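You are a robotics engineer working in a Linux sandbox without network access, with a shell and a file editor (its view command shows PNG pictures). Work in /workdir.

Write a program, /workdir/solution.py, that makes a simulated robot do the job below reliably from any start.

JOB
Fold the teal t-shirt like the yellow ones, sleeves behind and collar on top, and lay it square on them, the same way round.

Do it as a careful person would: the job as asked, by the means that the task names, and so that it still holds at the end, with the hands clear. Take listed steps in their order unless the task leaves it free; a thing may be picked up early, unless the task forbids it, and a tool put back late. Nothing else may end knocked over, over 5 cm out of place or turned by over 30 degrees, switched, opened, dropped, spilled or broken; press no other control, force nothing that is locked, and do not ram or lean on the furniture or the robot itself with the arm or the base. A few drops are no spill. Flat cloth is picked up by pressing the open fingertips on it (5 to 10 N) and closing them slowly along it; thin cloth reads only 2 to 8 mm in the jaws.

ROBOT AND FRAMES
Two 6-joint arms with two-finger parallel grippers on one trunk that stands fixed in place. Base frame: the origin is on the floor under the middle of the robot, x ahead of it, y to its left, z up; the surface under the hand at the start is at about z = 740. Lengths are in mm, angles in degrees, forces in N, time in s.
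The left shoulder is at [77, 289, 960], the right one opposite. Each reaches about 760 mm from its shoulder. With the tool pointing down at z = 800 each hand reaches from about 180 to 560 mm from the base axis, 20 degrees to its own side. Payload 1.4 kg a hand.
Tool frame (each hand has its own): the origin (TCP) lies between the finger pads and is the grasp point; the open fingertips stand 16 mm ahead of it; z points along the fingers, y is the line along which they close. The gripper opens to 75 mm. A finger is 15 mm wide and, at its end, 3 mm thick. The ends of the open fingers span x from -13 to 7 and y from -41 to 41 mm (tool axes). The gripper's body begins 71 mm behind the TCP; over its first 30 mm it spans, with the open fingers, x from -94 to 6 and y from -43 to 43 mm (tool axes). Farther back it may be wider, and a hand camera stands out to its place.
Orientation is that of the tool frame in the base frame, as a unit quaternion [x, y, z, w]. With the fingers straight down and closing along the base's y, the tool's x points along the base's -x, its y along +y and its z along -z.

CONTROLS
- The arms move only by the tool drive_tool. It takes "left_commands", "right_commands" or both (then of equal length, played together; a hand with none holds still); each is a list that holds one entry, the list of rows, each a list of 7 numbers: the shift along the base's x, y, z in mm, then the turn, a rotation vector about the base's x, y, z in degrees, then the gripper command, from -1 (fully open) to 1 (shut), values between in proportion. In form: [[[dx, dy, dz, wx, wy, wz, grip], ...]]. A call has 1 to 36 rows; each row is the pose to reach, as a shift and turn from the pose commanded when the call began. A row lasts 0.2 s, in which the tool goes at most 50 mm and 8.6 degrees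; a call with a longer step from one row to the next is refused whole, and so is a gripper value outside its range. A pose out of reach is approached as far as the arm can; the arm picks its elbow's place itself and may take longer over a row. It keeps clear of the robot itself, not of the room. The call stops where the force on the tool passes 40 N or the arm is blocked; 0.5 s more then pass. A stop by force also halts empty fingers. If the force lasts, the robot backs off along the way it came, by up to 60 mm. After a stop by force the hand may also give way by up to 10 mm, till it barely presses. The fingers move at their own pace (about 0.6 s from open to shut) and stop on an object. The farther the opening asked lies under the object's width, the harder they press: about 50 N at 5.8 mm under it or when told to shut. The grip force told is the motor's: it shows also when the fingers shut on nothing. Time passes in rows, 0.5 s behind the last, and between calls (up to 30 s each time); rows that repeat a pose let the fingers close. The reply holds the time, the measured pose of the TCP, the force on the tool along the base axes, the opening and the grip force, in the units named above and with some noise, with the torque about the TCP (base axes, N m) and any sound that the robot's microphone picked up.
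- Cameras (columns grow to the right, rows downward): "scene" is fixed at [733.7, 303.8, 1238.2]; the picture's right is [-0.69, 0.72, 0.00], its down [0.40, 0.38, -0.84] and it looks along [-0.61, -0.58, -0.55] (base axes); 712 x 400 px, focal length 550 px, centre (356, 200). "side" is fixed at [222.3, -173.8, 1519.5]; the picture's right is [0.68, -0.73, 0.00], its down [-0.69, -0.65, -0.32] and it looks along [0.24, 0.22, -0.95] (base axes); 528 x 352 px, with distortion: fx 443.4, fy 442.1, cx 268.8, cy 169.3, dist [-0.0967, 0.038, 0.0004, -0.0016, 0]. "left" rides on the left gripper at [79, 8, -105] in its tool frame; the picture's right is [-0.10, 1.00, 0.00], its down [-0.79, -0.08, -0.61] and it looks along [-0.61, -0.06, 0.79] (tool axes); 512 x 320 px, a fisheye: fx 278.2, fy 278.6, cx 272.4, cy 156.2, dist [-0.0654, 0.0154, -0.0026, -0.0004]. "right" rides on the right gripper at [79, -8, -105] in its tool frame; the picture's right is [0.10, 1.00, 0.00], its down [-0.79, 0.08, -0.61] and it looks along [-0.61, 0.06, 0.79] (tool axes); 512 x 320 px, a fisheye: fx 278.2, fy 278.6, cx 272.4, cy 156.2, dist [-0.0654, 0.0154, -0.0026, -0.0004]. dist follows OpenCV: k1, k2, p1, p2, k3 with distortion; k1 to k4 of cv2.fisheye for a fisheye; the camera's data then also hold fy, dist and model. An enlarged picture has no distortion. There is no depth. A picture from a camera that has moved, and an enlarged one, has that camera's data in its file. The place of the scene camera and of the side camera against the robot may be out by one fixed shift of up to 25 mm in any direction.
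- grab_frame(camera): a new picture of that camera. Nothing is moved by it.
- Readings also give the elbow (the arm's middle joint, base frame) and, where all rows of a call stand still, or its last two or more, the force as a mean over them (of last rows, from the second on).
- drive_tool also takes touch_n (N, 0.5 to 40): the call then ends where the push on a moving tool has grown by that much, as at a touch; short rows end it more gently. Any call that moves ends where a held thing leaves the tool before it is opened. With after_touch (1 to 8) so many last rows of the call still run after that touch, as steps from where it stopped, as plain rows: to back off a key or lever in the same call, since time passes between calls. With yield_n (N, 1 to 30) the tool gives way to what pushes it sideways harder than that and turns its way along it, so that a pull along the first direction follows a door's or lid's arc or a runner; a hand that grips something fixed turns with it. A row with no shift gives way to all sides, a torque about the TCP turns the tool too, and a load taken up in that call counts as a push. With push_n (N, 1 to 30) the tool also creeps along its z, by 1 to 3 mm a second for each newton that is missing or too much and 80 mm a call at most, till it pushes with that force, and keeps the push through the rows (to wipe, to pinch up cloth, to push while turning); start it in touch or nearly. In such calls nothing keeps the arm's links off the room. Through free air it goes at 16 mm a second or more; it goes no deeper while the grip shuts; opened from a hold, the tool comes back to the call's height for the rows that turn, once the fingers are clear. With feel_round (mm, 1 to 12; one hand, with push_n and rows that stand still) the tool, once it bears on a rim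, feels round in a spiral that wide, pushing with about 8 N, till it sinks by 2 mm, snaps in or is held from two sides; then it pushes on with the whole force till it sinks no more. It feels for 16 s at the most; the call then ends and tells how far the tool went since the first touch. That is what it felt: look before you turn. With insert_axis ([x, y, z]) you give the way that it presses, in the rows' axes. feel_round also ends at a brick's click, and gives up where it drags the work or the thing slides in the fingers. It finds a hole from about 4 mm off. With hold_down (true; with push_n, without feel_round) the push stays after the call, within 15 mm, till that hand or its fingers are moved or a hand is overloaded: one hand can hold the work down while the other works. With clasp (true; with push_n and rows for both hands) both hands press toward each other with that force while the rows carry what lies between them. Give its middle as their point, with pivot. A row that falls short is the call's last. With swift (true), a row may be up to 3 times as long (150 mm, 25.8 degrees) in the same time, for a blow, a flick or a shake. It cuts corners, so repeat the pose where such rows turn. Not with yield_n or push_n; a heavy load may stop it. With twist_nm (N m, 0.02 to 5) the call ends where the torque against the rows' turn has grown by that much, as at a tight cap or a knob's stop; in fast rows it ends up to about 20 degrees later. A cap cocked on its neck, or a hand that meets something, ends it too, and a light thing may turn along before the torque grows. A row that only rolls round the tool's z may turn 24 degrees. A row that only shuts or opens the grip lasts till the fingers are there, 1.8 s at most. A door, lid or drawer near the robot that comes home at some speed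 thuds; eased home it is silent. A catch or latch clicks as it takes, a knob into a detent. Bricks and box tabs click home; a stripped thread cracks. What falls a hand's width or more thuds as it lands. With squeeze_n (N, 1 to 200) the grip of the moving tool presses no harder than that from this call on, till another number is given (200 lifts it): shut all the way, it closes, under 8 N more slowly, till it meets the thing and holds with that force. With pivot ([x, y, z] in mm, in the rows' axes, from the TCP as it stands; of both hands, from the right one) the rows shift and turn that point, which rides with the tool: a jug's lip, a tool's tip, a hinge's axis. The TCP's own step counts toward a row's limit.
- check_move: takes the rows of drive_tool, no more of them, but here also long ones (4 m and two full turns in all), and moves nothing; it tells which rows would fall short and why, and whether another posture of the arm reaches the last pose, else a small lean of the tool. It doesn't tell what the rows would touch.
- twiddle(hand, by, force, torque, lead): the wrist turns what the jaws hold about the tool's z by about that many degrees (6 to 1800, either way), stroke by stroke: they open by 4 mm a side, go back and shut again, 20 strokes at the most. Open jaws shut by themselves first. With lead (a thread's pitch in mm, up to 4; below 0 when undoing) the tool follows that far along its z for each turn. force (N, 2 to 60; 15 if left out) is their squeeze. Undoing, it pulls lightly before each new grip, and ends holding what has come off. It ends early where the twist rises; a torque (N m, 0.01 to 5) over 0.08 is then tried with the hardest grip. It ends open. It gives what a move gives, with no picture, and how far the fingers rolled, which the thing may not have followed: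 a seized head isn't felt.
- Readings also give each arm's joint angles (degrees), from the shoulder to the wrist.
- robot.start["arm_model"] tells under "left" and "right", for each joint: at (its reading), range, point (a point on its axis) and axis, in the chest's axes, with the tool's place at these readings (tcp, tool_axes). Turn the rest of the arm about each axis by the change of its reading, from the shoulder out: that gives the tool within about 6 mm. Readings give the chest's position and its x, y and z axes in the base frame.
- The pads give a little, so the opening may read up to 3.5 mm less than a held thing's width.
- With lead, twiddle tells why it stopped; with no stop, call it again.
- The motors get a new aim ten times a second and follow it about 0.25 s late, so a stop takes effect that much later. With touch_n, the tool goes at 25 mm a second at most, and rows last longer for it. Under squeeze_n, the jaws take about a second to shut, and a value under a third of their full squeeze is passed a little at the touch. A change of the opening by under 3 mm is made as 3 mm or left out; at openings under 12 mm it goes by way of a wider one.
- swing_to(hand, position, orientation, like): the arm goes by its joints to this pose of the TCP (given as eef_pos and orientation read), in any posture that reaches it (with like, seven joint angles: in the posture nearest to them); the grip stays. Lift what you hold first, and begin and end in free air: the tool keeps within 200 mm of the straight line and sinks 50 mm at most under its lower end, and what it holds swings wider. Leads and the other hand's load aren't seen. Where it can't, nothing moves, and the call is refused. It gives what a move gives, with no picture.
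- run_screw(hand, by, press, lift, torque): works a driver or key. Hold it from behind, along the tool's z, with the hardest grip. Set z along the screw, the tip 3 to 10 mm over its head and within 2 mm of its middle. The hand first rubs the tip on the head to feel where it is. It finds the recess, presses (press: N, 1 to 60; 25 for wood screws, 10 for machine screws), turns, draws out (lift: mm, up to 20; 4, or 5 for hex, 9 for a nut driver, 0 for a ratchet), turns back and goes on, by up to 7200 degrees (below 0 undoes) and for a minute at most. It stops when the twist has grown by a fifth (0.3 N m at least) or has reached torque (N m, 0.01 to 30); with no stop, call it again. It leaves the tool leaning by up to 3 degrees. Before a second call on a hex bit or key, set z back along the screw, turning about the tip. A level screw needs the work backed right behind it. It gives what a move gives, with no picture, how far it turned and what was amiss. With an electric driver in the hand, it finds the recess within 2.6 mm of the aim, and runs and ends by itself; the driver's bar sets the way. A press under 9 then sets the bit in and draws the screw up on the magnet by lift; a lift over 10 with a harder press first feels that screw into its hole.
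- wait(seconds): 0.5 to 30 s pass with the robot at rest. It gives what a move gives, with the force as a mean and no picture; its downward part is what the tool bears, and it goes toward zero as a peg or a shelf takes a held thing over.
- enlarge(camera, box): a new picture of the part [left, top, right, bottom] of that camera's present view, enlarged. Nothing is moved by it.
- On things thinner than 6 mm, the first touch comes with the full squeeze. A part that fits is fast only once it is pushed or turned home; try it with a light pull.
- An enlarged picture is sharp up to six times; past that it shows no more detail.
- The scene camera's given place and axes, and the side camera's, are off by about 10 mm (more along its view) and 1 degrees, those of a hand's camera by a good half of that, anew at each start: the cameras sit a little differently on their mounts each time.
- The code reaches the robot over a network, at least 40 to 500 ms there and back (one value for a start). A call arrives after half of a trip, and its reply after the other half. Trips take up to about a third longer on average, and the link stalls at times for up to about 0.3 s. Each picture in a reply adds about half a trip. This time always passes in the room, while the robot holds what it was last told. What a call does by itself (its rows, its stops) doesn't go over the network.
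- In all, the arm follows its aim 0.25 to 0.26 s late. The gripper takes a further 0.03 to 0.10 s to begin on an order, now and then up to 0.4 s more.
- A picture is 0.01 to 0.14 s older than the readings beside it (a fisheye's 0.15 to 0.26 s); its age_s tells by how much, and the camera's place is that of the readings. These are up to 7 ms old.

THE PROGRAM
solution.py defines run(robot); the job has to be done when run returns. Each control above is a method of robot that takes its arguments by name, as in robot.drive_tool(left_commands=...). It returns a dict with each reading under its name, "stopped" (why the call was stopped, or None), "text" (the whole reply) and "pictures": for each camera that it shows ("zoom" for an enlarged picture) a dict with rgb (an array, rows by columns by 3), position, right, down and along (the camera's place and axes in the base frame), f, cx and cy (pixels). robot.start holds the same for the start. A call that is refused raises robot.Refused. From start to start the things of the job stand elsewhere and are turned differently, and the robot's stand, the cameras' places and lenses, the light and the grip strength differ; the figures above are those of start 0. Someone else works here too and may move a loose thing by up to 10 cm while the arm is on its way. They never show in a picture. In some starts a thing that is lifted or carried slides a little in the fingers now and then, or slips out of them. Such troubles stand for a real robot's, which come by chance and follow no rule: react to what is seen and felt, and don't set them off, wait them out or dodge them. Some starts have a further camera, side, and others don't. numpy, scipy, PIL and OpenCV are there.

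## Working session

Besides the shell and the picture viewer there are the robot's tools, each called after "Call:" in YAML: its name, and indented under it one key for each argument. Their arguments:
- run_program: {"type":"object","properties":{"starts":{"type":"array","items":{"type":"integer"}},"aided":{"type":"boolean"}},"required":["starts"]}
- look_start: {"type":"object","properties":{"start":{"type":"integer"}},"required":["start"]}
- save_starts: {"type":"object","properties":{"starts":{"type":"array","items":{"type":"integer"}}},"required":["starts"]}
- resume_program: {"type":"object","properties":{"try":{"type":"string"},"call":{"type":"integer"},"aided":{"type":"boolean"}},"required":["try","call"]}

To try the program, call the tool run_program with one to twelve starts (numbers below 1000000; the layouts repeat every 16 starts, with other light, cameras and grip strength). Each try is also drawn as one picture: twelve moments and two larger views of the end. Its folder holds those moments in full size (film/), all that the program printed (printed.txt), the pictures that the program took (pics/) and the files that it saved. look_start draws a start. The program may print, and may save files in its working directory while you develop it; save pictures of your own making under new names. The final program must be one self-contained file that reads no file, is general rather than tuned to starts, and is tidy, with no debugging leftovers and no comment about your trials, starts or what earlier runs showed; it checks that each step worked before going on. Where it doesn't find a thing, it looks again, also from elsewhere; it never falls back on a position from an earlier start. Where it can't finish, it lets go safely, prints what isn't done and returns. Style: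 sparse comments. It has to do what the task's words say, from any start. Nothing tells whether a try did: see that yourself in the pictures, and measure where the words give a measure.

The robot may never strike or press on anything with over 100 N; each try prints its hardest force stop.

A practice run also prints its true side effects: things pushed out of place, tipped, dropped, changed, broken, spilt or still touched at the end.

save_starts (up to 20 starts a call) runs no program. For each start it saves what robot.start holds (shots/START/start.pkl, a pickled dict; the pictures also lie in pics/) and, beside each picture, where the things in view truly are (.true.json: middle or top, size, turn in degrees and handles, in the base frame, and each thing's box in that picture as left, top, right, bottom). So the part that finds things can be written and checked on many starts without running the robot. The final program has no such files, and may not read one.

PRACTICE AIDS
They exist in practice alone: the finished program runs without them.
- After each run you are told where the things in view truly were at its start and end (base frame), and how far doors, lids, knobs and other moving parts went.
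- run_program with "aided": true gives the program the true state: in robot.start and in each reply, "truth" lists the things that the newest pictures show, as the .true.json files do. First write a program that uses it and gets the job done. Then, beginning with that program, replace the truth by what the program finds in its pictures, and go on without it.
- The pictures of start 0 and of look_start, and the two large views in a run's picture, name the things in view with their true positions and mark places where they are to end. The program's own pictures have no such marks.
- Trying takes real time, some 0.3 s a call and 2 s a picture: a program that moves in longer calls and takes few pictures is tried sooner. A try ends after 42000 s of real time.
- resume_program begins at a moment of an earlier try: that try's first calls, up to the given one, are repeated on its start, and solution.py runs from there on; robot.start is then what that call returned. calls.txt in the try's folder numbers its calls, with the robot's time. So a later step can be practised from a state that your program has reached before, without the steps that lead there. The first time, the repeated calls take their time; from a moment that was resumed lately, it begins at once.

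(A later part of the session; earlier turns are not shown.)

```bash
cd /workdir/dev; wc -l src/*; cat src/a_base.py src/c_move.py
```

```text
  226 src/a_base.py
  142 src/b_find.py
  117 src/c_move.py
  411 src/d_job.py
    2 src/variants.py
   63 src/z_dev.py
  961 total
from collections import namedtuple

import cv2
import numpy as np
from scipy.ndimage import map_coordinates
from scipy.optimize import least_squares
from scipy.spatial.transform import Rotation

HANDS = ('left', 'right')
SIDE = {'left': 1, 'right': -1}
TABLE = 740.0
TIP = np.array([0, 0, 16.0])
UP = np.array([0, 0, 1.0])


def mirrored(half):
    half = np.array(half, float)
    return np.vstack([half, half[-2:0:-1] * [1, -1]])


# Outlines in mm, u towards the collar and v across: the open shirt from its hem, a folded one from its middle.
SHIRT = mirrored([(1, 0), (1, 166.5), (220, 167), (267, 167), (252, 206), (344, 261), (351, 256), (410, 153),
                  (428, 107), (433, 95), (438, 82), (444, 67), (457, 55), (447, 42), (442, 22), (441, 0)])
FOLDED = mirrored([(-111, 0), (-107, 72), (-98, 85), (15, 91.5), (86, 92), (94, 84), (99, 62), (110, 55),
                   (102, 32), (96, 0)])
FOLDED_SIZE = (229.0, 189.0)
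MIDDLE = 229.0
LAYER = 21.0


class Trouble(Exception):
    """The job cannot go on."""


class Slip(Trouble):
    """The cloth has left the fingers."""


def spin(vector):
    return cv2.Rodrigues(np.radians(np.array(vector, float)))[0]


def angles(matrix):
    return np.degrees(cv2.Rodrigues(matrix)[0].ravel())


def hand_axes(yaw, tilt=0.0):
    """Fingers down, turned by yaw, with the tips swung away from the camera's side by tilt."""
    return spin([0, 0, yaw]) @ spin([0, 180 - tilt, 0])


class Frame:
    """A place and heading on the table."""

    def __init__(self, x, y, yaw):
        self.place, self.yaw, self.axes = np.array([x, y], float), yaw, spin([0, 0, yaw])

    def __call__(self, u=0.0, v=0.0, height=0.0):
        return np.r_[self.place, TABLE] + self.axes @ [u, v, height]

    def moved(self, u, v=0.0, turn=0.0):
        return Frame(*self(u, v)[:2], self.yaw + turn)

    def local(self, points):
        return (points[..., :2] - self.place) @ self.axes[:2, :2]

    def world(self, points):
        return points @ self.axes[:2, :2].T + self.place


def distance(points, polygon):
    """Distance of each point from a polygon's edge, negative inside."""
    a, b = polygon, np.roll(polygon, -1, axis=0)
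    ab, ap = b - a, points[:, None] - a
    t = np.clip((ap * ab).sum(2) / ((ab * ab).sum(1) + 1e-9), 0, 1)
    gap = np.linalg.norm(ap - t[..., None] * ab, axis=2).min(1)
    across = (a[:, 1] > points[:, 1:]) != (b[:, 1] > points[:, 1:])
    inside = (across & (ap[..., 0] < ab[:, 0] * ap[..., 1] / (ab[:, 1] + 1e-9))).sum(1) % 2
    return np.where(inside, -gap, gap)


class Arm:
    """Kinematics of one arm: where it reads at given joint angles, and where it truly is."""

    JOINTS = [0, 1, 3, 4, 5, 6]
    SAG = np.array([0, 0, -0.5, 4.5, 9.5, 0]) / 1000
    FRICTION = np.array([0.26, 1.05, 0.92, 0.65, 0.7, 0.58])
    DROOP = np.array([0, 0, 0.3, 0, 0, 0])
    STIFFNESS = np.array([70, 70, 70, 20, 20, 20])
    # Likely size of each fault: joint offsets, shift of the arm, turn and shift of the camera.
    SPREAD = np.array([0.4, 0.3, 0.5, 4, 2, 3.5, 1.5, 1.5, 1.5, 0.45, 0.45, 0.45, 5, 5, 6])

    def __init__(self, model, chest):
        self.zero = np.array(model['at'])[self.JOINTS]
        self.low, self.high = (np.array(model['range'])[self.JOINTS] + [3, -3]).T
        self.low[2] = 38
        self.points = np.array(model['point'])[self.JOINTS] + chest
        self.axes = np.array(model['axis'])[self.JOINTS]
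        self.axes /= np.linalg.norm(self.axes, axis=1, keepdims=True)
        self.tool = Rotation.from_matrix(np.array(model['tool_axes']).T).as_matrix()
        self.tip = np.array(model['tcp']) + chest + self.tool @ TIP
        self.fault = np.zeros(len(self.SPREAD))
        ahead = np.array([350, self.points[0, 1], 885])
        tip, _, points, axes = self.chain(self.solve(ahead, hand_axes(0), self.zero, self.chain)[0])
        self.lever = np.radians(np.cross(axes, tip - points).T)

    def chain(self, q):
        turn, shift, points, axes = np.eye(3), np.zeros(3), [], []
        for point, axis, angle in zip(self.points, self.axes, q - self.zero):
            points.append(turn @ point + shift)
            axes.append(turn @ axis)
            turn = turn @ spin(axis * angle)
            shift = points[-1] - turn @ point
        return turn @ self.tip + shift, turn @ self.tool, np.array(points), np.array(axes)

    def actual(self, q):
        tip, tool, points, axes = self.chain(q)
        out = tip + tool @ [-15, 0, -136] - points
        weight = out[:, 0] * axes[:, 1] - out[:, 1] * axes[:, 0]
        tip, tool, points, axes = self.chain(q + self.fault[:6] + self.SAG * weight)
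        shift = self.fault[6:9] + [1, 0, 2.5] - self.lever @ self.fault[:6]
        return tip + shift, tool, points + shift, axes

    def error(self, q):
        """The turn and shift from a place on the hand as read to its true place."""
        (tip, tool), (true_tip, true_tool) = self.chain(q)[:2], self.actual(q)[:2]
        turn = true_tool @ tool.T
        return turn, true_tip - turn @ tip

    def bend(self, q, push):
        """How far each joint has to be driven on for the fingertips to press down with this force."""
        tip, _, points, axes = self.chain(q)
        return np.degrees(-push * np.cross(axes, tip - points)[:, 2] / 1000 / self.STIFFNESS)

    def solve(self, tip, tool, q, pose_of):
        """Joint angles for a pose, and whether they reach it."""
        last = np.inf
        for _ in range(30):
            at, now, points, axes = pose_of(q)
            miss = np.r_[tip - at, 200 * np.radians(angles(tool @ now.T))]
            size = np.linalg.norm(miss)
            if size < 0.2 or abs(last - size) < 0.05:
                break
            lever = np.vstack([np.cross(axes, at - points).T, 200 * axes.T])
            step = np.degrees(np.linalg.solve(lever.T @ lever + 100 * np.eye(6), lever.T @ miss))
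            q, last = np.clip(q + step * min(1, 20 / abs(step).max()), self.low, self.high), size
        return q, size < 1.5

    def leaned(self, tip, tool, level=False):
        """The tool, leaned out or in as far as reach needs; with level, both fingertips stay at one height."""
        out = tip - self.points[0]
        hinge = np.array([out[1], -out[0], 0]) / np.linalg.norm(out[:2])
        if level:
            hinge = tool[:, 1] * np.sign(hinge @ tool[:, 1])
        q = self.zero
        for lean in [*range(0, 70, 3), *range(-3, -30, -3)]:
            q, reached = self.solve(tip, spin(hinge * lean) @ tool, q, self.actual)
            if reached:
                return spin(hinge * lean) @ tool
        raise Trouble(f'{tip.round()} is out of reach')


class View:
    """A hand camera's picture, sorted into teal, yellow and table pixels."""

    def __init__(self, picture, arm, q):
        self.picture, self.arm, self.q = picture, arm, q
        self.focal = np.array([picture['f'], picture['fy']])
        self.centre = np.array([picture['cx'], picture['cy']]) - 0.5
        self.angles = np.linspace(0, 1.3, 200)
        self.radii = self.angles * (1 + sum(k * self.angles ** (2 * i + 2) for i, k in enumerate(picture['dist'])))
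        r, g, b = cv2.split(cv2.GaussianBlur(np.asarray(picture['rgb'], np.float32), (0, 0), 0.9))
        self.light, self.blue, self.green = g, (b - r) / (r + g + b + 30), (2 * g - r - b) / (r + g + b + 30)
        kinds = {'teal': self.blue > 0.055, 'yellow': self.blue < -0.14, 'table': abs(self.blue + 0.035) < 0.075}
        self.mask = {k: cv2.morphologyEx(np.uint8(m & (self.green > 0.04)), cv2.MORPH_OPEN, np.ones((3, 3)))
                     for k, m in kinds.items()}
        self.mask['stack'] = cv2.morphologyEx(self.mask['teal'] | self.mask['yellow'], cv2.MORPH_CLOSE, np.ones((5, 5)))
        self.place()

    def place(self):
        turn, shift = self.arm.error(self.q)
        axes = np.array([self.picture[k] for k in ('right', 'down', 'along')], float).T
        self.at = turn @ (self.picture['position'] + axes @ self.arm.fault[12:]) + shift
        self.axes = turn @ axes @ spin(self.arm.fault[9:12])

    def rays(self, pixels):
        flat = (pixels - self.centre) / self.focal
        radius = np.linalg.norm(flat, axis=1) + 1e-9
        angle = np.interp(radius, self.radii, self.angles)
        return np.c_[flat * (np.sin(angle) / radius)[:, None], np.cos(angle)]

    def ground(self, rays, height):
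        rays = rays @ self.axes.T
        return self.at[:2] + rays[:, :2] * ((TABLE + height - self.at[2]) / np.minimum(rays[:, 2], -0.05))[:, None]

    def rings(self, colour):
        """The pixels round each sizeable patch of a colour."""
        rings = [c[::2, 0] for c in cv2.findContours(self.mask[colour], cv2.RETR_EXTERNAL, cv2.CHAIN_APPROX_NONE)[0]]
        return [ring for ring in rings
                if len(ring) > 15 and cv2.contourArea(np.float32(self.ground(self.rays(ring), LAYER))) > 4000]

    def outline(self, colour, most):
        """Rays to the places where a colour borders on the table."""
        mask, rings = self.mask[colour], self.rings(colour)
        if not rings:
            return np.zeros((0, 3))
        pixels = np.vstack(rings)
        soft = cv2.GaussianBlur(np.float32(mask), (0, 0), 2)
        normal = -np.stack([cv2.Sobel(soft, -1, 1, 0), cv2.Sobel(soft, -1, 0, 1)], -1)[pixels[:, 1], pixels[:, 0]]
        normal /= np.linalg.norm(normal, axis=1, keepdims=True) + 1e-9
        steps = np.arange(-3.5, 4.6, 0.5)
        line = pixels[:, None] + normal[:, None] * steps[:, None]

        def read(image, order):
            return map_coordinates(image, [line[..., 1], line[..., 0]], order=order)

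        good = (read(mask, 0)[:, 0] > 0) & read(self.mask['table'], 0)[:, -2:].all(1)
        light = read(self.light, 1)
        good &= (read(self.green, 1).min(1) > 0.035) & (light[:, -1] > 0.55 * light[:, 0])
        blue = read(self.blue, 1)
        share = np.clip((blue - blue[:, -1:]) / (blue[:, :1] - blue[:, -1:] + 1e-9), 0, 1)
        rays = self.rays((pixels + normal * (steps[0] + 0.5 * share.sum(1, keepdims=True) - 0.25))[good])
        rays = rays[(rays @ self.axes.T)[:, 2] < -0.35]
        return rays[np.linspace(0, len(rays) - 1, min(most, len(rays))).astype(int)]


Stop = namedtuple('Stop', 'tip tool jaws rows push', defaults=(None, None, 1, 0.0))


class Hands:
    """Takes the fingertips through true poses, driving each joint ahead by its friction."""

    def __init__(self, robot):
        self.robot, self.reading = robot, robot.start
        chest = np.array(self.reading['chest position'])
        self.arms = {hand: Arm(self.reading['arm_model'][hand], chest) for hand in HANDS}
        self.jaws = {hand: self.width(hand) for hand in HANDS}
        self.sent, self.q, self.way, self.push, self.last_row = {}, {}, {}, {}, {}
        self.adrift = set()
        for hand in HANDS:
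            self.take_over(hand)

    def width(self, hand):
        return self.reading[hand + '_gripper_width']

    def load(self, hand):
        return self.reading[hand + '_contact_force'][2]

    def joints(self, hand):
        return np.array(self.reading[hand + '_joint angles'])[Arm.JOINTS]

    def as_read(self, hand):
        tool = Rotation.from_quat(self.reading[hand + '_orientation']).as_matrix()
        return self.reading[hand + '_eef_pos'] + tool @ TIP, tool

    def tip(self, hand):
        turn, shift = self.arms[hand].error(self.joints(hand))
        return turn @ self.as_read(hand)[0] + shift

    def goal(self, hand):
        return Stop(*self.arms[hand].actual(self.q[hand])[:2], self.jaws[hand], 1, self.push[hand])

    def take_over(self, hand):
        """Goes on from the measured pose."""
        arm = self.arms[hand]
        self.sent[hand] = self.as_read(hand)
        self.q[hand] = arm.solve(*self.sent[hand], self.joints(hand), arm.chain)[0]
        self.way[hand], self.push[hand] = np.zeros(6), 0.0
        self.last_row[hand] = np.r_[self.q[hand], self.jaws[hand]]

    def views(self, hands=HANDS):
        return [View(self.robot.grab_frame(camera=hand)['pictures'][hand], self.arms[hand], self.joints(hand))
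                for hand in hands]

    def plan_leg(self, stops, pace):
        """Rows of joint angles and jaw width that take each hand straight to its stop, together."""
        legs, count = {}, 1
        for hand, stop in stops.items():
            start = self.goal(hand)
            tool = start.tool if stop.tool is None else self.arms[hand].leaned(stop.tip, stop.tool)
            shift, turn = stop.tip - start.tip, angles(tool @ start.tool.T)
            legs[hand] = start, shift, turn, 0 if stop.jaws is None else stop.jaws - start.jaws, stop.push - start.push
            count = max(count, stop.rows, np.linalg.norm(shift) / pace, np.linalg.norm(turn) / 7.5)
        count, rows = int(np.ceil(count)), []
        for share in np.arange(1, count + 1) / count:
            rows.append({})
            for hand, (start, shift, turn, opening, pushing) in legs.items():
                arm = self.arms[hand]
                q = arm.solve(start.tip + share * shift, spin(share * turn) @ start.tool, self.q[hand], arm.actual)[0]
                self.way[hand] = np.clip(self.way[hand] + (q - self.q[hand]) / 0.25, -1, 1)
                self.q[hand] = q
                self.jaws[hand], self.push[hand] = start.jaws + share * opening, start.push + share * pushing
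                ahead = self.way[hand] * arm.FRICTION - arm.DROOP + arm.bend(q, self.push[hand])
                rows[-1][hand] = np.r_[q + ahead, self.jaws[hand]]
        return rows

    def short_rows(self, rows):
        """The rows as poses, split where a step would be too long."""
        poses = []
        for row in rows:
            size = 1.0
            for hand in row:
                (a, tool_a), (b, tool_b) = (self.arms[hand].chain(r[hand][:6])[:2] for r in (self.last_row, row))
                size = max(size, np.linalg.norm(b - a) / 46, np.linalg.norm(angles(tool_b @ tool_a.T)) / 8.3)
            for share in np.linspace(0, 1, int(np.ceil(size)) + 1)[1:]:
                mixed = {hand: self.last_row[hand] + share * (row[hand] - self.last_row[hand]) for hand in row}
                poses.append({hand: (*self.arms[hand].chain(r[:6])[:2], r[6]) for hand, r in mixed.items()})
            self.last_row.update(row)
        return poses

    def move(self, paths, pace=42):
        """Plays each hand's stops at up to pace mm a row; tells whether the hands got through."""
        rows = [row for stops in zip(*paths.values()) for row in self.plan_leg(dict(zip(paths, stops)), pace)]
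        poses = self.short_rows(rows)
        for first in range(0, len(poses), 36):
            part, commands = poses[first:first + 36], {}
            for hand in paths:
                tip, tool = self.sent[hand]
                commands[hand + '_commands'] = [[
                    np.r_[p - r @ TIP - tip + tool @ TIP, angles(r @ tool.T), np.clip(1 - w / 37.5, -1, 1)].tolist()
                    for p, r, w in (pose[hand] for pose in part)]]
                self.sent[hand] = part[-1][hand][:2]
            self.reading = self.robot.drive_tool(**commands)
            if self.reading['stopped'] or any('out of reach' in key for key in self.reading):
                for hand in paths:
                    self.take_over(hand)
                    self.adrift.add(hand)
                return False
        return True

    def anchor(self):
        """After a call was cut short, makes the robot's commanded pose known again. Only in free air."""
        while self.adrift:
            hand = self.adrift.pop()
            tip, tool = self.sent[hand]
            self.reading = self.robot.swing_to(hand=hand, position=(tip - tool @ TIP).tolist(),
                                               orientation=Rotation.from_matrix(tool).as_quat().tolist())


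def both(path):
    return {hand: path(hand) for hand in HANDS}
```

```bash
cd /workdir/dev; cat src/d_job.py
```

```text
CLOTH = 4.0
FOLD_GRIPS = {'left': 402.0, 'right': 30.0}
NEAR_FOLD, FAR_FOLD = (81.0, 89.0), (82.0, 92.0)
FAR_END = 0.01
BACK_V = -22
FOLD_JAWS = 48.0
CROSS_FOLD, CROSS_GRIP, CROSS_JAWS, CROSS_SKEW = 218.0, 62.0, 65.0, -3.0
CARRY_OUT, CARRY_BACK = 110.0, 145.0
LAY_END, LAY_TURN, LAY_LEAN = -86.0, 2.0, 33.0
STEER_RADIUS = 200.0
PILE_SIDE, PILE_TAPER = 96.0, 4.0
SLIDE_PUSH, PINCH_PUSH = 4.5, 4.0
STRETCH = 1.025


def fold_line(ends, u):
    """How far from the middle a side fold lies at u, given that at the hem's grip and at the shoulder's."""
    return np.interp(u, sorted(FOLD_GRIPS.values()), ends)


def steered(frame, turn, way):
    """Where the pile gets to on an arc that turns it, pushed along (way 1) or against (-1) its v."""
    pivot = -way * np.sign(turn) * STEER_RADIUS
    return frame.moved(pivot, 0, turn).moved(-pivot)


def clear_of(pile, shirt, middle, gap):
    """The middle, shifted left until the shirt keeps this gap from the pile."""
    yellow = pile.frame.world(FOLDED)
    while True:
        teal = middle.moved(-MIDDLE).world(shirt.outline())
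        if min(distance(teal, yellow).min(), distance(yellow, teal).min()) >= gap:
            return middle
        middle = Frame(*middle.place + [0, 3], middle.yaw)


class Job:
    def __init__(self, robot):
        self.hands = Hands(robot)
        self.shirt = self.pile = self.home = self.grips = None

    def run(self):
        self.survey()
        start = self.shirt.middle().place
        work_x = 465 + 0.3 * max(0, start[0] - 472)
        self.turn_across(Frame(work_x, start[1] + 35, 90))
        self.despite_slips(self.fold_near_side)
        self.despite_slips(self.fold_far_side)
        self.turn_back(Frame(work_x - 5, min(140, start[1] + 180), 0))
        self.fetch_pile()
        self.despite_slips(self.lay_on_pile)
        self.check_stack()
        self.return_pile()

    def go(self, paths, pace=42):
        if not self.hands.move(paths, pace):
            raise Trouble(f"an arm did not get through ({self.hands.reading['stopped'] or 'it fell short'})")

    # Looking

    def survey(self):
        """Finds shirt and pile, and learns from the shirt's outline where the hands truly are."""
        hands = self.hands
        views = [View(hands.reading['pictures'][hand], hands.arms[hand], hands.joints(hand)) for hand in HANDS]
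        for _ in range(3):
            shirt = best_match(Shirt(Frame(0, 0, 0)), views[-2:])
            y0 = np.clip(shirt.middle().place[1], -120, 120) / 2
            for x, y, z, yaw, tilt in [(330, 150, 840, 0, 0), (350, 130, 835, 60, 0), (560, 120, 830, -35, 25),
                                       (450, 150, 835, -90, 25), (300, 130, 850, -90, 0), (400, 180, 960, -80, 5)]:
                self.pose_for_picture(both(lambda hand: Stop(
                    np.array([x, y0 + SIDE[hand] * y, z]), hand_axes(SIDE[hand] * yaw, tilt), 75)))
                views += hands.views()
            self.shirt = calibrate(hands.arms.values(), views, best_match(shirt, views[-2:] + views[:2]))
            if self.shirt.match > 0.7:
                break
            for arm in hands.arms.values():
                arm.fault[:] = 0
            views = hands.views()
        else:
            raise Trouble('no teal shirt lying open was found')
        self.pile = best_match(Pile(Frame(380, -340, 0)), views[1::2])
        if self.pile.match < 0.7:
            self.pile = self.find_pile()

    def pose_for_picture(self, stops):
        self.hands.anchor()
        self.go({hand: [stop, Stop(stop.tip)] for hand, stop in stops.items()})

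    def find(self, thing, name, stances):
        """Looks from one stance after another until the thing's outline is matched."""
        views = []
        for stance in stances:
            self.pose_for_picture(stance)
            views += self.hands.views(stance)
            found = thing.seen(views)
            if found.match < 0.6:
                found = max(found, best_match(thing, views), key=lambda t: t.match)
            if found.match >= 0.75:
                break
        if found.match < 0.45:
            raise Trouble(f'{name} is not seen as it should lie')
        return found

    def stances(self, middle, apart):
        x, y = middle.place
        return [both(lambda hand: Stop(np.array([x - back, y + SIDE[hand] * apart, z]),
                                       hand_axes(-SIDE[hand] * yaw), 75))
                for back, z, yaw in [(35, 960, 80), (70, 990, 45), (50, 1000, 0)]]

    def find_shirt(self, name):
        middle = self.shirt.middle()
        apart = 125 + 60 * abs(np.sin(np.radians(middle.yaw)))
        self.shirt = self.find(self.shirt, name, self.stances(middle, apart))

    def find_pile(self):
        x, y = self.pile.frame.place
        stances = [{'right': Stop(np.array([max(x + ahead, 290), y + aside, 975]), hand_axes(yaw), 75)}
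                   for ahead, aside, yaw in [(-70, -10, 0), (-20, -130, 70), (-40, 90, -50)]]
        return self.find(self.pile, 'the yellow pile', stances)

    def hover(self, thing, spots, find_again):
        """Brings the hands over their spots on a thing, following it if it is no longer where it was seen."""
        for looks_left in (2, 1, 0):
            stops = spots(thing)
            self.pose_for_picture({hand: stop._replace(tip=stop.tip + 85 * UP) for hand, stop in stops.items()})
            again = thing.seen(self.hands.views(stops), (12, 4))
            shift = max(np.linalg.norm(stop.tip - stops[hand].tip) for hand, stop in spots(again).items())
            if not looks_left or again.match > 0.5 and shift < 12:
                return thing
            thing = find_again()

    def hover_over_shirt(self, spots):
        def find_again():
            self.find_shirt('the shirt')
            return self.shirt

        self.shirt = self.hover(self.shirt, spots, find_again)
        return spots(self.shirt)

    # Handling cloth

    def level(self, hand, tip, tool, jaws):
        return Stop(tip, self.hands.arms[hand].leaned(tip, tool, level=True), jaws)

    def press(self, spots, push):
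        self.go({hand: [stop._replace(tip=stop.tip + 14 * UP), Stop(stop.tip + 4 * UP),
                        Stop(stop.tip, rows=2, push=push / 2), Stop(stop.tip - UP, rows=2, push=push)]
                 for hand, stop in spots.items()})

    def pinch(self, spots_on, drift):
        """Presses both hands on the cloth and gathers a ridge of it between the fingers of each."""
        hands = self.hands
        for push in PINCH_PUSH + np.array([0, 2, 4, 4]):
            self.grips = self.hover_over_shirt(spots_on)
            self.press(self.grips, push)
            self.go(both(lambda hand: [Stop(hands.goal(hand).tip + drift, jaws=0, rows=5, push=push),
                                       Stop(hands.goal(hand).tip + drift, push=push / 2)]))
            if self.holding():
                return
            self.let_go()
            self.find_shirt('the shirt')
        raise Trouble('the cloth could not be pinched')

    def holding(self):
        return all(1.5 < self.hands.width(hand) < 20 for hand in HANDS)

    def carry(self, paths, pace):
        through = self.hands.move(paths, pace)
        if not self.holding():
            raise Slip('the shirt slipped from the fingers')
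        if not through:
            raise Trouble('an arm did not get through with the shirt')

    def despite_slips(self, step):
        """After a slip, lays the shirt back and begins the step anew, provided that it lies as before."""
        for tries_left in (2, 1, 0):
            try:
                return step()
            except Slip:
                self.go({hand: [Stop(stop.tip + height * UP, stop.tool) for height in (80, 10)]
                         for hand, stop in self.grips.items()}, 24)
                self.let_go()
                self.find_shirt('the dropped shirt')
                if not tries_left or self.shirt.match < 0.7:
                    raise

    def let_go(self, jaws=25):
        def path(hand):
            tip, tool = self.hands.goal(hand)[:2]
            back = -tool[:, 2]
            return [Stop(tip + 2 * back, jaws=max(jaws, self.hands.width(hand))), Stop(tip + 5 * back, rows=2),
                    Stop(tip + 40 * back), Stop(tip + 40 * back + 60 * UP, tool)]

        self.hands.move(both(path))

    def slide(self, goal, grips, height):
        """Turns and shifts the shirt on the table, held taut under both hands. grips: u, v, yaw and tilt of each."""
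        def spots(middle, share=0):
            stretch = 1 + (STRETCH - 1) * min(1, 4 * share)
            return {hand: self.level(hand, middle(u * stretch, v * stretch, height),
                                     hand_axes(middle.yaw + yaw, tilt), 75)
                    for hand, (u, v, yaw, tilt) in grips.items()}

        self.press(self.hover_over_shirt(lambda shirt: spots(shirt.middle())), SLIDE_PUSH)
        start = self.shirt.middle()
        turn = goal.yaw - start.yaw
        goal = clear_of(self.pile, self.shirt, goal, 25)
        course = []
        for share in np.linspace(0, 1, 3 + int(abs(turn) / 8.5))[1:]:
            middle = Frame(*start.place + share * (goal.place - start.place), start.yaw + share * turn * 1.03)
            course.append(spots(clear_of(self.pile, self.shirt, middle, 10 * min(1, 3 * share)), share))

        def path(hand):
            last = course[-1][hand]
            return [stops[hand]._replace(push=SLIDE_PUSH) for stops in course] + [
                last._replace(rows=2), Stop(last.tip + 30 * UP), Stop(last.tip + [0, 100 * SIDE[hand], 70], last.tool)]

        self.go(both(path), 30)
        self.shirt = self.shirt.put(goal)

    def bring_shirt(self, goal, name, *how):
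        for _ in range(3):
            self.slide(goal, *how)
            self.find_shirt(name)
            middle = self.shirt.middle()
            if abs(middle.yaw - goal.yaw) < 10 and np.linalg.norm(middle.place - goal.place) < 45:
                return
        raise Trouble(f'{name} could not be turned')

    def turn_across(self, goal):
        grips = {'left': (110, 115, -35, 0), 'right': (-120, -115, -35, 0)}
        self.bring_shirt(goal, 'the open shirt', grips, CLOTH)

    def turn_back(self, goal):
        grips = {'left': (115, BACK_V, -30, 0), 'right': (-145, 20, -56, -18)}
        self.bring_shirt(goal, 'the narrowed shirt', grips, CLOTH + 3)

    def fold_spots(self, ends, side):
        def spots(shirt):
            return {hand: self.level(hand, shirt.frame(u, side * fold_line(ends, u), CLOTH),
                                     hand_axes(shirt.frame.yaw - 90 - 90 * SIDE[hand]), FOLD_JAWS)
                    for hand, u in FOLD_GRIPS.items()}

        return spots

    def fold(self, frame, course):
        """Carries the pinched line along course(u), a list of v, height and lean."""
        def path(hand):
            u, tool = FOLD_GRIPS[hand], hand_axes(frame.yaw - 90 - 90 * SIDE[hand])
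            return [Stop(frame(u + 3 * SIDE[hand], v, height), spin(frame.axes[:, 0] * lean) @ tool)
                    for v, height, lean in course(u)]

        self.carry(both(path), 24)

    def fold_near_side(self):
        """Lifts the near side till its sleeve hangs free, then lays it down so that the flap trails in under it."""
        self.pinch(self.fold_spots(NEAR_FOLD, 1), -UP)
        frame = Frame(295 + np.mean(NEAR_FOLD), self.shirt.middle().place[1], 90).moved(-MIDDLE)

        def rise(u):
            v = fold_line(NEAR_FOLD, u)
            return [(frame.local(self.shirt.frame(u, v))[1] - 15, 35, 0), (v - 250, 188, -30)]

        self.fold(frame, rise)
        self.fold(frame, lambda u: [(fold_line(NEAR_FOLD, u) - back, height, -30)
                                    for back, height in [(205, 160), (25, 28), (0, 12)]])
        self.let_go()
        self.shirt = Shirt(frame, [fold_line(NEAR_FOLD, Shirt.STATIONS), [Shirt.OPEN] * 3])
        self.find_shirt('the shirt with one side folded')

    def fold_far_side(self):
        """Stands the shirt up over its near fold, then lays it back so that the far flap trails in under it."""
        self.pinch(self.fold_spots(FAR_FOLD, -1), self.shirt.frame.axes[:, 1] * FOLD_JAWS / 2)

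        def in_widths(*places):
            def course(u):
                far, width = fold_line(FAR_FOLD, u), fold_line(FAR_FOLD, u) + fold_line(NEAR_FOLD, u) - 5
                return [(back * width - far, height * width, lean) for back, height, lean in places]

            return course

        self.fold(self.shirt.frame, in_widths((0.12, 0.2, 0), (0.22, 0.46, 0), (0.48, 0.76, 0), (0.91, 0.97, 0)))
        self.fold(self.shirt.frame, in_widths((0.71, 0.8, 0), (0.34, 0.4, 6), (0.09, 0.155, 8), (FAR_END, 0.068, 8)))
        self.let_go()
        self.shirt = Shirt(self.shirt.frame, [self.shirt.edges[0], fold_line(FAR_FOLD, Shirt.STATIONS)])
        self.find_shirt('the shirt with both sides folded')

    def cross_stop(self, hand, frame, height, lean, stretch=0):
        tool = frame.axes @ spin([0, -lean, 0]) @ hand_axes(-90 * SIDE[hand], 25)
        return Stop(frame(0, SIDE[hand] * (CROSS_GRIP + stretch), height), tool)

    def cross_spots(self, shirt):
        line = shirt.middle().moved(CROSS_FOLD - MIDDLE, 0, CROSS_SKEW)
        return both(lambda hand: self.cross_stop(hand, line, CLOTH + 4, 0)._replace(jaws=CROSS_JAWS))

    def draw(self, course, pace):
        """Carries the cross fold along a list of frame, height and lean."""
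        self.carry(both(lambda hand: [self.cross_stop(hand, *place, 3) for place in course]), pace)

    def lay_on_pile(self):
        """Lifts the narrowed shirt by its middle and draws it, doubled, onto the pile from behind."""
        self.hover_over_shirt(self.cross_spots)
        again = self.pile.seen(self.hands.views(['left']))
        if again.match < 0.5 or np.linalg.norm(again.frame.place - self.pile.frame.place) > 22:
            self.fetch_pile()
        self.pinch(self.cross_spots, 3 * self.shirt.frame.axes[:, 0])
        line, pile = self.shirt.middle().moved(CROSS_FOLD - MIDDLE), self.pile.frame
        end = pile.moved(LAY_END - 0.1 * (pile.place[0] - 360), 2, LAY_TURN + 0.1 * (pile.yaw - line.yaw))
        far = min(375, (700 - end.place[0]) / end.axes[0, 0])
        ahead = max(155, line.local(end(far))[0] - 10)
        nearest = min(end(0, v)[0] for v in (-CROSS_GRIP, CROSS_GRIP))
        lean = np.clip((nearest - 175) / 3.5, 10, LAY_LEAN)
        top = 2 * LAYER
        self.draw([(line.moved(10, 0, CROSS_SKEW), 30, 0), (line.moved(ahead / 2), 0.6 * CARRY_OUT, 25),
                   (line.moved(ahead), CARRY_OUT, 42), (end.moved(far), CARRY_OUT, 45)], 24)
        self.draw([(end.moved(280), CARRY_BACK, 40), (end.moved(220), CARRY_BACK, 35)], 18)
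        self.draw([(end.moved(110), CARRY_BACK, 35), (end.moved(55), top + 70, lean + 4),
                   (end.moved(15), top + 35, lean + 2), (end, top + 24, lean)], 14)
        self.let_go(35)

    def check_stack(self):
        self.pose_for_picture(self.stances(self.pile.frame, 125)[0])
        views = self.hands.views()
        miss = abs(self.pile.overhang(views)).max()
        if miss > 60:
            raise Trouble('the shirt does not lie folded on the pile')
        if miss > 25:
            print(f'Not done: an edge of the shirt lies {miss:.0f} mm from that of the pile')
        self.pile = self.pile.with_shirt(views)

    # Moving the pile

    def park_left(self):
        self.go({'left': [Stop(np.array([330, 300, 950.0]), hand_axes(-60, 10), 75)]})

    def push(self, way, turn=0.0, length=0.0):
        """Pushes the pile by its side, with the open fingers of the right hand, along an arc or straight."""
        hands = self.hands
        along, jaws = (52 * way * np.sign(turn), 55) if turn else (-3, 75)

        def stop(frame, gap, height=12):
            return Stop(frame(along, -way * (PILE_SIDE + gap), height),
                        hand_axes(frame.yaw - (90 + PILE_TAPER) * way, -10), jaws)

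        def find_again():
            self.pile = self.find_pile()
            return self.pile

        self.pile = self.hover(self.pile, lambda pile: {'right': stop(pile.frame, 30, 50)}, find_again)
        start = self.pile.frame
        self.home = self.home or start
        self.go({'right': [stop(start, 32, 45), stop(start, 32, 13)._replace(rows=3), stop(start, 23)._replace(rows=3)]})
        if hands.tip('right')[2] > TABLE + 25:
            raise Trouble('something lies beside the pile')
        turn -= 1.5 * np.sign(turn)
        course = [steered(start, share * turn, way).moved(0, share * way * length) for share in np.linspace(0, 1, 5)]
        end = course[-1]
        hands.move({'right': [stop(frame, 0) for frame in course] + [stop(end, 0), stop(end, 25)]}, 18)
        self.go({'right': [Stop(hands.goal('right').tip + 130 * UP, hands.goal('right').tool)]})
        self.pile = self.pile.put(end)
        find_again()

    def steer_pile(self, goal, slack, square):
        """Pushes the pile to within slack of the goal along x; with square, to the goal's heading too."""
        way = np.sign(goal.place[1] - self.pile.frame.place[1])
        for _ in range(7):
            pile = self.pile.frame

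            def left_after(turn):
                bend = steered(pile, turn, way)
                target = steered(goal, bend.yaw - goal.yaw, -way) if square else goal
                return bend.local(target.place) * [1, way]

            def cost(turn):
                miss, length = left_after(turn)
                return max(0, abs(miss) - slack) + 0.5 * abs(turn) + 3 * max(0, -length)

            turn = min([0] + [t for t in range(-30, 31) if abs(t) >= 5 and -13 <= pile.yaw + t <= 22], key=cost)
            length, skew = left_after(0)[1], goal.yaw - pile.yaw
            if turn:
                self.push(way, turn=turn)
            elif length > 15:
                self.push(way, length=length / 2 if square and length > 190 else length)
            elif square and abs(skew) > 5 and length > -25:
                self.push(way, turn=skew)
            else:
                break

    def fetch_pile(self):
        """Brings the pile beside the shirt, where both hands reach over it."""
        self.park_left()
        self.pile = self.find_pile()
        goal = Frame(387, self.shirt.middle().place[1] - 250, 0)
        self.steer_pile(goal, 39, False)
        if abs(self.pile.frame.place[1] - goal.place[1]) > 40:
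            raise Trouble('the pile could not be brought within reach')

    def return_pile(self):
        self.park_left()
        self.steer_pile(self.home.moved(-5), 13, True)
        if np.linalg.norm(self.pile.frame.place - self.home.place) > 45:
            raise Trouble('the pile is not back in its place')


def run(robot):
    job = Job(robot)
    try:
        job.run()
    except (Trouble, robot.Refused) as trouble:
        print('Not done:', trouble)
        job.let_go(75)
```

```bash
cd /workdir/dev; cat src/b_find.py; cat src/z_dev.py; cat build.sh
```

```text
def robust_fit(misses, start, scales, prior):
    """Least squares in which points that miss by more than a shrinking scale count less and less."""
    x = np.array(start, float)
    for scale in scales:
        weight = 1 / np.sqrt(1 + (misses(x) / scale) ** 2)
        x = least_squares(lambda y: np.r_[weight * misses(y), prior(y)], x, x_scale='jac', max_nfev=5).x
    return x


def border(views, colour, heights, most):
    """The outline of a colour against the table, as seen at each height."""
    rays = [view.outline(colour, most) for view in views]
    return [np.vstack([view.ground(r, height) for view, r in zip(views, rays)]) for height in heights]


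class Shirt:
    """The teal shirt on the table. edges: how far its left and right side lie from the middle line."""

    STATIONS = [0, 220, 430]
    OPEN = 300.0

    def __init__(self, frame, edges=((OPEN,) * 3,) * 2, match=0.0):
        self.frame, self.edges, self.match = frame, np.array(edges, float), match

    def outline(self):
        left, right = (np.interp(SHIRT[:, 0], self.STATIONS, side) for side in self.edges)
        return np.c_[SHIRT[:, 0], np.clip(SHIRT[:, 1], -right, left)]

    def middle(self):
        """The frame in the middle of the shirt as it lies, along it."""
        if self.edges.max() > 200:
            return self.frame.moved(MIDDLE)
        slope, off = np.polyfit(np.array(self.STATIONS) - MIDDLE, (self.edges[0] - self.edges[1]) / 2, 1)
        return self.frame.moved(MIDDLE, off, np.degrees(np.arctan(slope)))

    def put(self, middle):
        return Shirt(middle.moved(-MIDDLE), self.edges)

    def seen(self, views, scales=(40, 12, 4)):
        points, = border(views, 'teal', [3 if self.edges.min() > 200 else 6], 100)
        if len(points) < 30:
            return Shirt(self.frame, self.edges)

        def shirt(x):
            return Shirt(Frame(*x[:3]), x[3:].reshape(2, 3))

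        def misses(x):
            return distance(Frame(*x[:3]).local(points), shirt(x).outline())

        start = np.r_[self.frame.place, self.frame.yaw, self.edges.ravel()]
        x = robust_fit(misses, start, scales, lambda x: (x - start) * np.r_[0.1, 0.1, 0.4, [0.4] * 6])
        found = shirt(x)
        found.match = np.mean(abs(misses(x)) < 9)
        return found

    def guesses(self, views):
        points, = border(views, 'teal', [3], 100)
        return [self.put(frame) for frame in all_headings(points, 135)]


class Pile:
    """The yellow shirts: the top one's frame, and the offsets from it of the lower one and of a teal one on top."""

    def __init__(self, frame, lower=(0, 0, 0), upper=None, match=0.0):
        self.frame, self.lower, self.upper, self.match = frame, lower, upper, match

    def middle(self):
        return self.frame

    def put(self, middle):
        return Pile(middle, self.lower, self.upper)

    def fitted(self, views, pile_at, start, firmness, scales):
        loaded = pile_at(start).upper is not None
        layers = border(views, 'stack' if loaded else 'yellow', [12, 12 + LAYER] + [2.6 * LAYER] * loaded, 80)
        if len(layers[0]) < 30:
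            return pile_at(start)

        def misses(x):
            pile = pile_at(x)
            return np.min([distance(pile.frame.moved(*offset).local(points), FOLDED)
                           for offset, points in zip([pile.lower, (0, 0, 0), pile.upper], layers)], axis=0)

        x = robust_fit(misses, start, scales, lambda x: (x - start) * firmness)
        found = pile_at(x)
        found.match = np.mean(abs(misses(x)) < (15 if loaded else 6))
        return found

    def seen(self, views, scales=(40, 12, 4)):
        start = np.r_[self.frame.place, self.frame.yaw, self.lower]
        firmness = [0.1, 0.1, 0.2] + ([1, 1, 3] if self.upper is None else [30] * 3)
        return self.fitted(views, lambda x: Pile(Frame(*x[:3]), x[3:], self.upper), start, firmness, scales)

    def with_shirt(self, views):
        """The pile with the teal shirt as it is seen to lie on it."""
        return self.fitted(views, lambda x: Pile(self.frame, self.lower, x), np.zeros(3), [0.5, 0.5, 1.5], (40, 12))

    def overhang(self, views):
        """How far the teal shirt reaches over the top shirt's back, right, front and left edge."""
        reaches = []
        for view in views:
            rings = [self.frame.local(view.ground(view.rays(ring), 2.6 * LAYER)) for ring in view.rings('teal')]
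            rings = [ring for ring in rings if abs(ring.mean(0)).max() < 200]
            if rings:
                reaches.append(np.percentile(np.hstack([-np.vstack(rings), np.vstack(rings)]), 99, axis=0))
        return np.min(reaches, axis=0) - np.tile(FOLDED_SIZE, 2) / 2 if reaches else np.full(4, np.inf)

    def guesses(self, views):
        points, = border(views, 'yellow' if self.upper is None else 'stack', [LAYER], 80)
        return [self.put(frame) for frame in all_headings(points, 45)]


def all_headings(points, most):
    if len(points) < 30:
        return []
    centre = np.percentile(points, [5, 95], axis=0).mean(0)
    return [Frame(*centre, yaw) for yaw in range(-most, most + 1, 45)]


def best_match(thing, views):
    """The thing wherever it fits best, whatever its place was."""
    return max([guess.seen(views, (60, 25, 10, 4)) for guess in thing.guesses(views)] + [thing.put(thing.middle())],
               key=lambda found: found.match)


def calibrate(arms, views, shirt):
    """Fits the faults of both arms and the open shirt's place to its outline in all views."""
    rays = [view.outline('teal', 60) for view in views]

    def misses(x):
        for arm, fault in zip(arms, x[3:].reshape(2, -1)):
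            arm.fault = fault * Arm.SPREAD
        for view in views:
            view.place()
        points = np.vstack([view.ground(r, 3) for view, r in zip(views, rays)])
        return distance(Frame(*x[:3]).local(points), SHIRT)

    start = np.r_[shirt.frame.place, shirt.frame.yaw, np.concatenate([arm.fault / Arm.SPREAD for arm in arms])]
    x = robust_fit(misses, start, (40, 15, 6, 2.5, 2), lambda x: 2.5 * x[3:])
    return Shirt(Frame(*x[:3]), match=np.mean(abs(misses(x)) < 4))




import sys, json, time, pickle, traceback
class Spy:
    def __init__(s, robot):
        s.r=robot; s.start=robot.start; s.Refused=robot.Refused; s.n=0; s.t0=time.time(); s.teal=None; s.pile={}; s.job=None; s.dry=type(robot).__name__=='Fake'; s.eat(robot.start); s.qs={}
    def eat(s,r):
        for t in r.get('truth',[]):
            if 'teal' in t['name']: s.teal=t
            if 'yellow' in t['name']: s.pile[int(t['centre'][2]>760)]=(*t['centre'][:2],t['yaw']+90)
    def grab_frame(s,camera):
        r=s.r.grab_frame(camera=camera); s.n+=1; s.eat(r); return r
    def drive_tool(s,**kw):
        r=s.r.drive_tool(**kw); s.n+=1; H=s.job.hands; H.reading=r
        f=sys._getframe(2); names=[]
        while f and len(names)<3:
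            if f.f_code.co_name not in('go','<lambda>','wrapped','pose_for_picture'): names.append(f.f_code.co_name)
            f=f.f_back
        rows=len(next(iter(kw.values()))[0])
        o=f"[{s.n}] {'<'.join(names[:2])} rows={rows} t={r['t']} real={time.time()-s.t0:.0f}"
        for h in HANDS:
            if h+'_commands' in kw: o+=f" | {h[0]} {H.tip(h).round().astype(int).tolist()} e={(H.tip(h)-H.goal(h).tip).round().astype(int).tolist()} F={np.round(r[h+'_contact_force']).astype(int).tolist()} w={r[h+'_gripper_width']}"
        extra=[k+(': '+str(r[k]) if 'reach' not in k else '') for k in r if k not in s.start and 'joints allow' not in k and 'mean force' not in k and k!='truth']+[l for l in r.get('text','').split('\n') if l.split(':')[0] not in r]
        print(o,r['stopped'] or '',' '.join(extra)[:600],flush=True); return r
    def swing_to(s,**kw):
        r=s.r.swing_to(**kw); s.n+=1; print(f'[{s.n}] swing',kw['hand']); return r
    def truth(s):
        t=s.teal or {}
        print('      TRUTH',json.dumps({k:v for k,v in t.items() if k not in('box','name','corners')}).replace('.0','').replace(' ',''),'pile',s.pile.get(1),s.pile.get(0),flush=True)
def show(x):
    if isinstance(x,Shirt): m=x.middle(); return f'shirt hem={x.frame.place.round()} yaw={x.frame.yaw:.1f} mid={m.place.round()} {m.yaw:.1f} edges={x.edges.round().astype(int).tolist()} match={x.match:.2f}'
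    return f'pile {x.frame.place.round()} {x.frame.yaw:.1f} lower={np.round(x.lower)} upper={None if x.upper is None else np.round(x.upper)} match={x.match:.2f}'
def wrap(cls,name,after):
    f=getattr(cls,name)
    def wrapped(*a,**k):
        r=f(*a,**k); after(r,*a); return r
    setattr(cls,name,wrapped)
LAYOUTS=[(394,-444),(423,-389),(411,-293),(341,-395),(332,-368),(523,-301),(352,-383),(306,-248),(423,-310),(359,-445),(322,-283),(359,-427),(399,-347),(381,-324),(354,-378),(356,-334)]
_run=run
def run(robot):
    spy=Spy(robot); VIEWS=[]
    if not spy.dry: sys.stdout=open('log.txt','w')
    K=min(KEYS,key=lambda k:np.linalg.norm(np.array(KEYS[k])-robot.start['pictures']['scene']['position'])); v=VARIANTS.get(K,{}); globals().update(v); print('start',K,round(np.linalg.norm(np.array(KEYS[K])-robot.start['pictures']['scene']['position']),1),v)
    init=Job.__init__
    def i2(s,r): spy.job=s; init(s,r)
    Job.__init__=i2
    wrap(Hands,'views',lambda r,*a:VIEWS.extend((spy.n-len(r)+1+i,'left' if v.arm is spy.job.hands.arms['left'] else 'right',v.q,{k:(cv2.imencode('.png',np.asarray(x))[1] if k=='rgb' else x) for k,x in v.picture.items()}) for i,v in enumerate(r)))
    wrap(Job,'find',lambda r,*a:(print('   FOUND',a[2],show(r)),spy.truth()))
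    wrap(Job,'survey',lambda r,j:(print('   SURVEY',show(j.shirt),show(j.pile),[a.fault.round(1).tolist() for a in j.hands.arms.values()]),spy.truth()))
    for c in(Shirt,Pile): wrap(c,'seen',lambda r,*a:print('      hover',show(r)) if a[2:]==((12,4),) else None)
    wrap(Pile,'with_shirt',lambda r,*a:print('   STACK',show(r)))
    wrap(Pile,'overhang',lambda r,*a:print('   OVER',r.round()))
    p0=Job.push
    def push(s,way,**k): print('   PUSH',way,{a:round(b) for a,b in k.items()}); return p0(s,way,**k)
    Job.push=push
    for n in SNAP: wrap(Job,n,lambda r,*a:None if spy.dry else (spy.grab_frame('scene'),spy.grab_frame('right'),print('      scene pic',spy.n),spy.truth()))
    try: _run(spy)
    except Exception: traceback.print_exc(file=sys.stdout)
    if not spy.dry:
        for c in('scene','right'): spy.grab_frame(c)
        spy.truth(); pickle.dump((robot.start['arm_model'],robot.start['chest position'],{h:a.fault for h,a in spy.job.hands.arms.items()},VIEWS),open('views.pkl','wb'))
    sys.stdout.flush()
SNAP=['draw','check_stack']
#!/bin/sh
cd /workdir/dev/src
if [ "$1" = final ]; then cat a_base.py b_find.py c_move.py d_job.py > /workdir/solution.py
else cat a_base.py b_find.py c_move.py d_job.py z_dev.py variants.py > /workdir/solution.py; fi
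```

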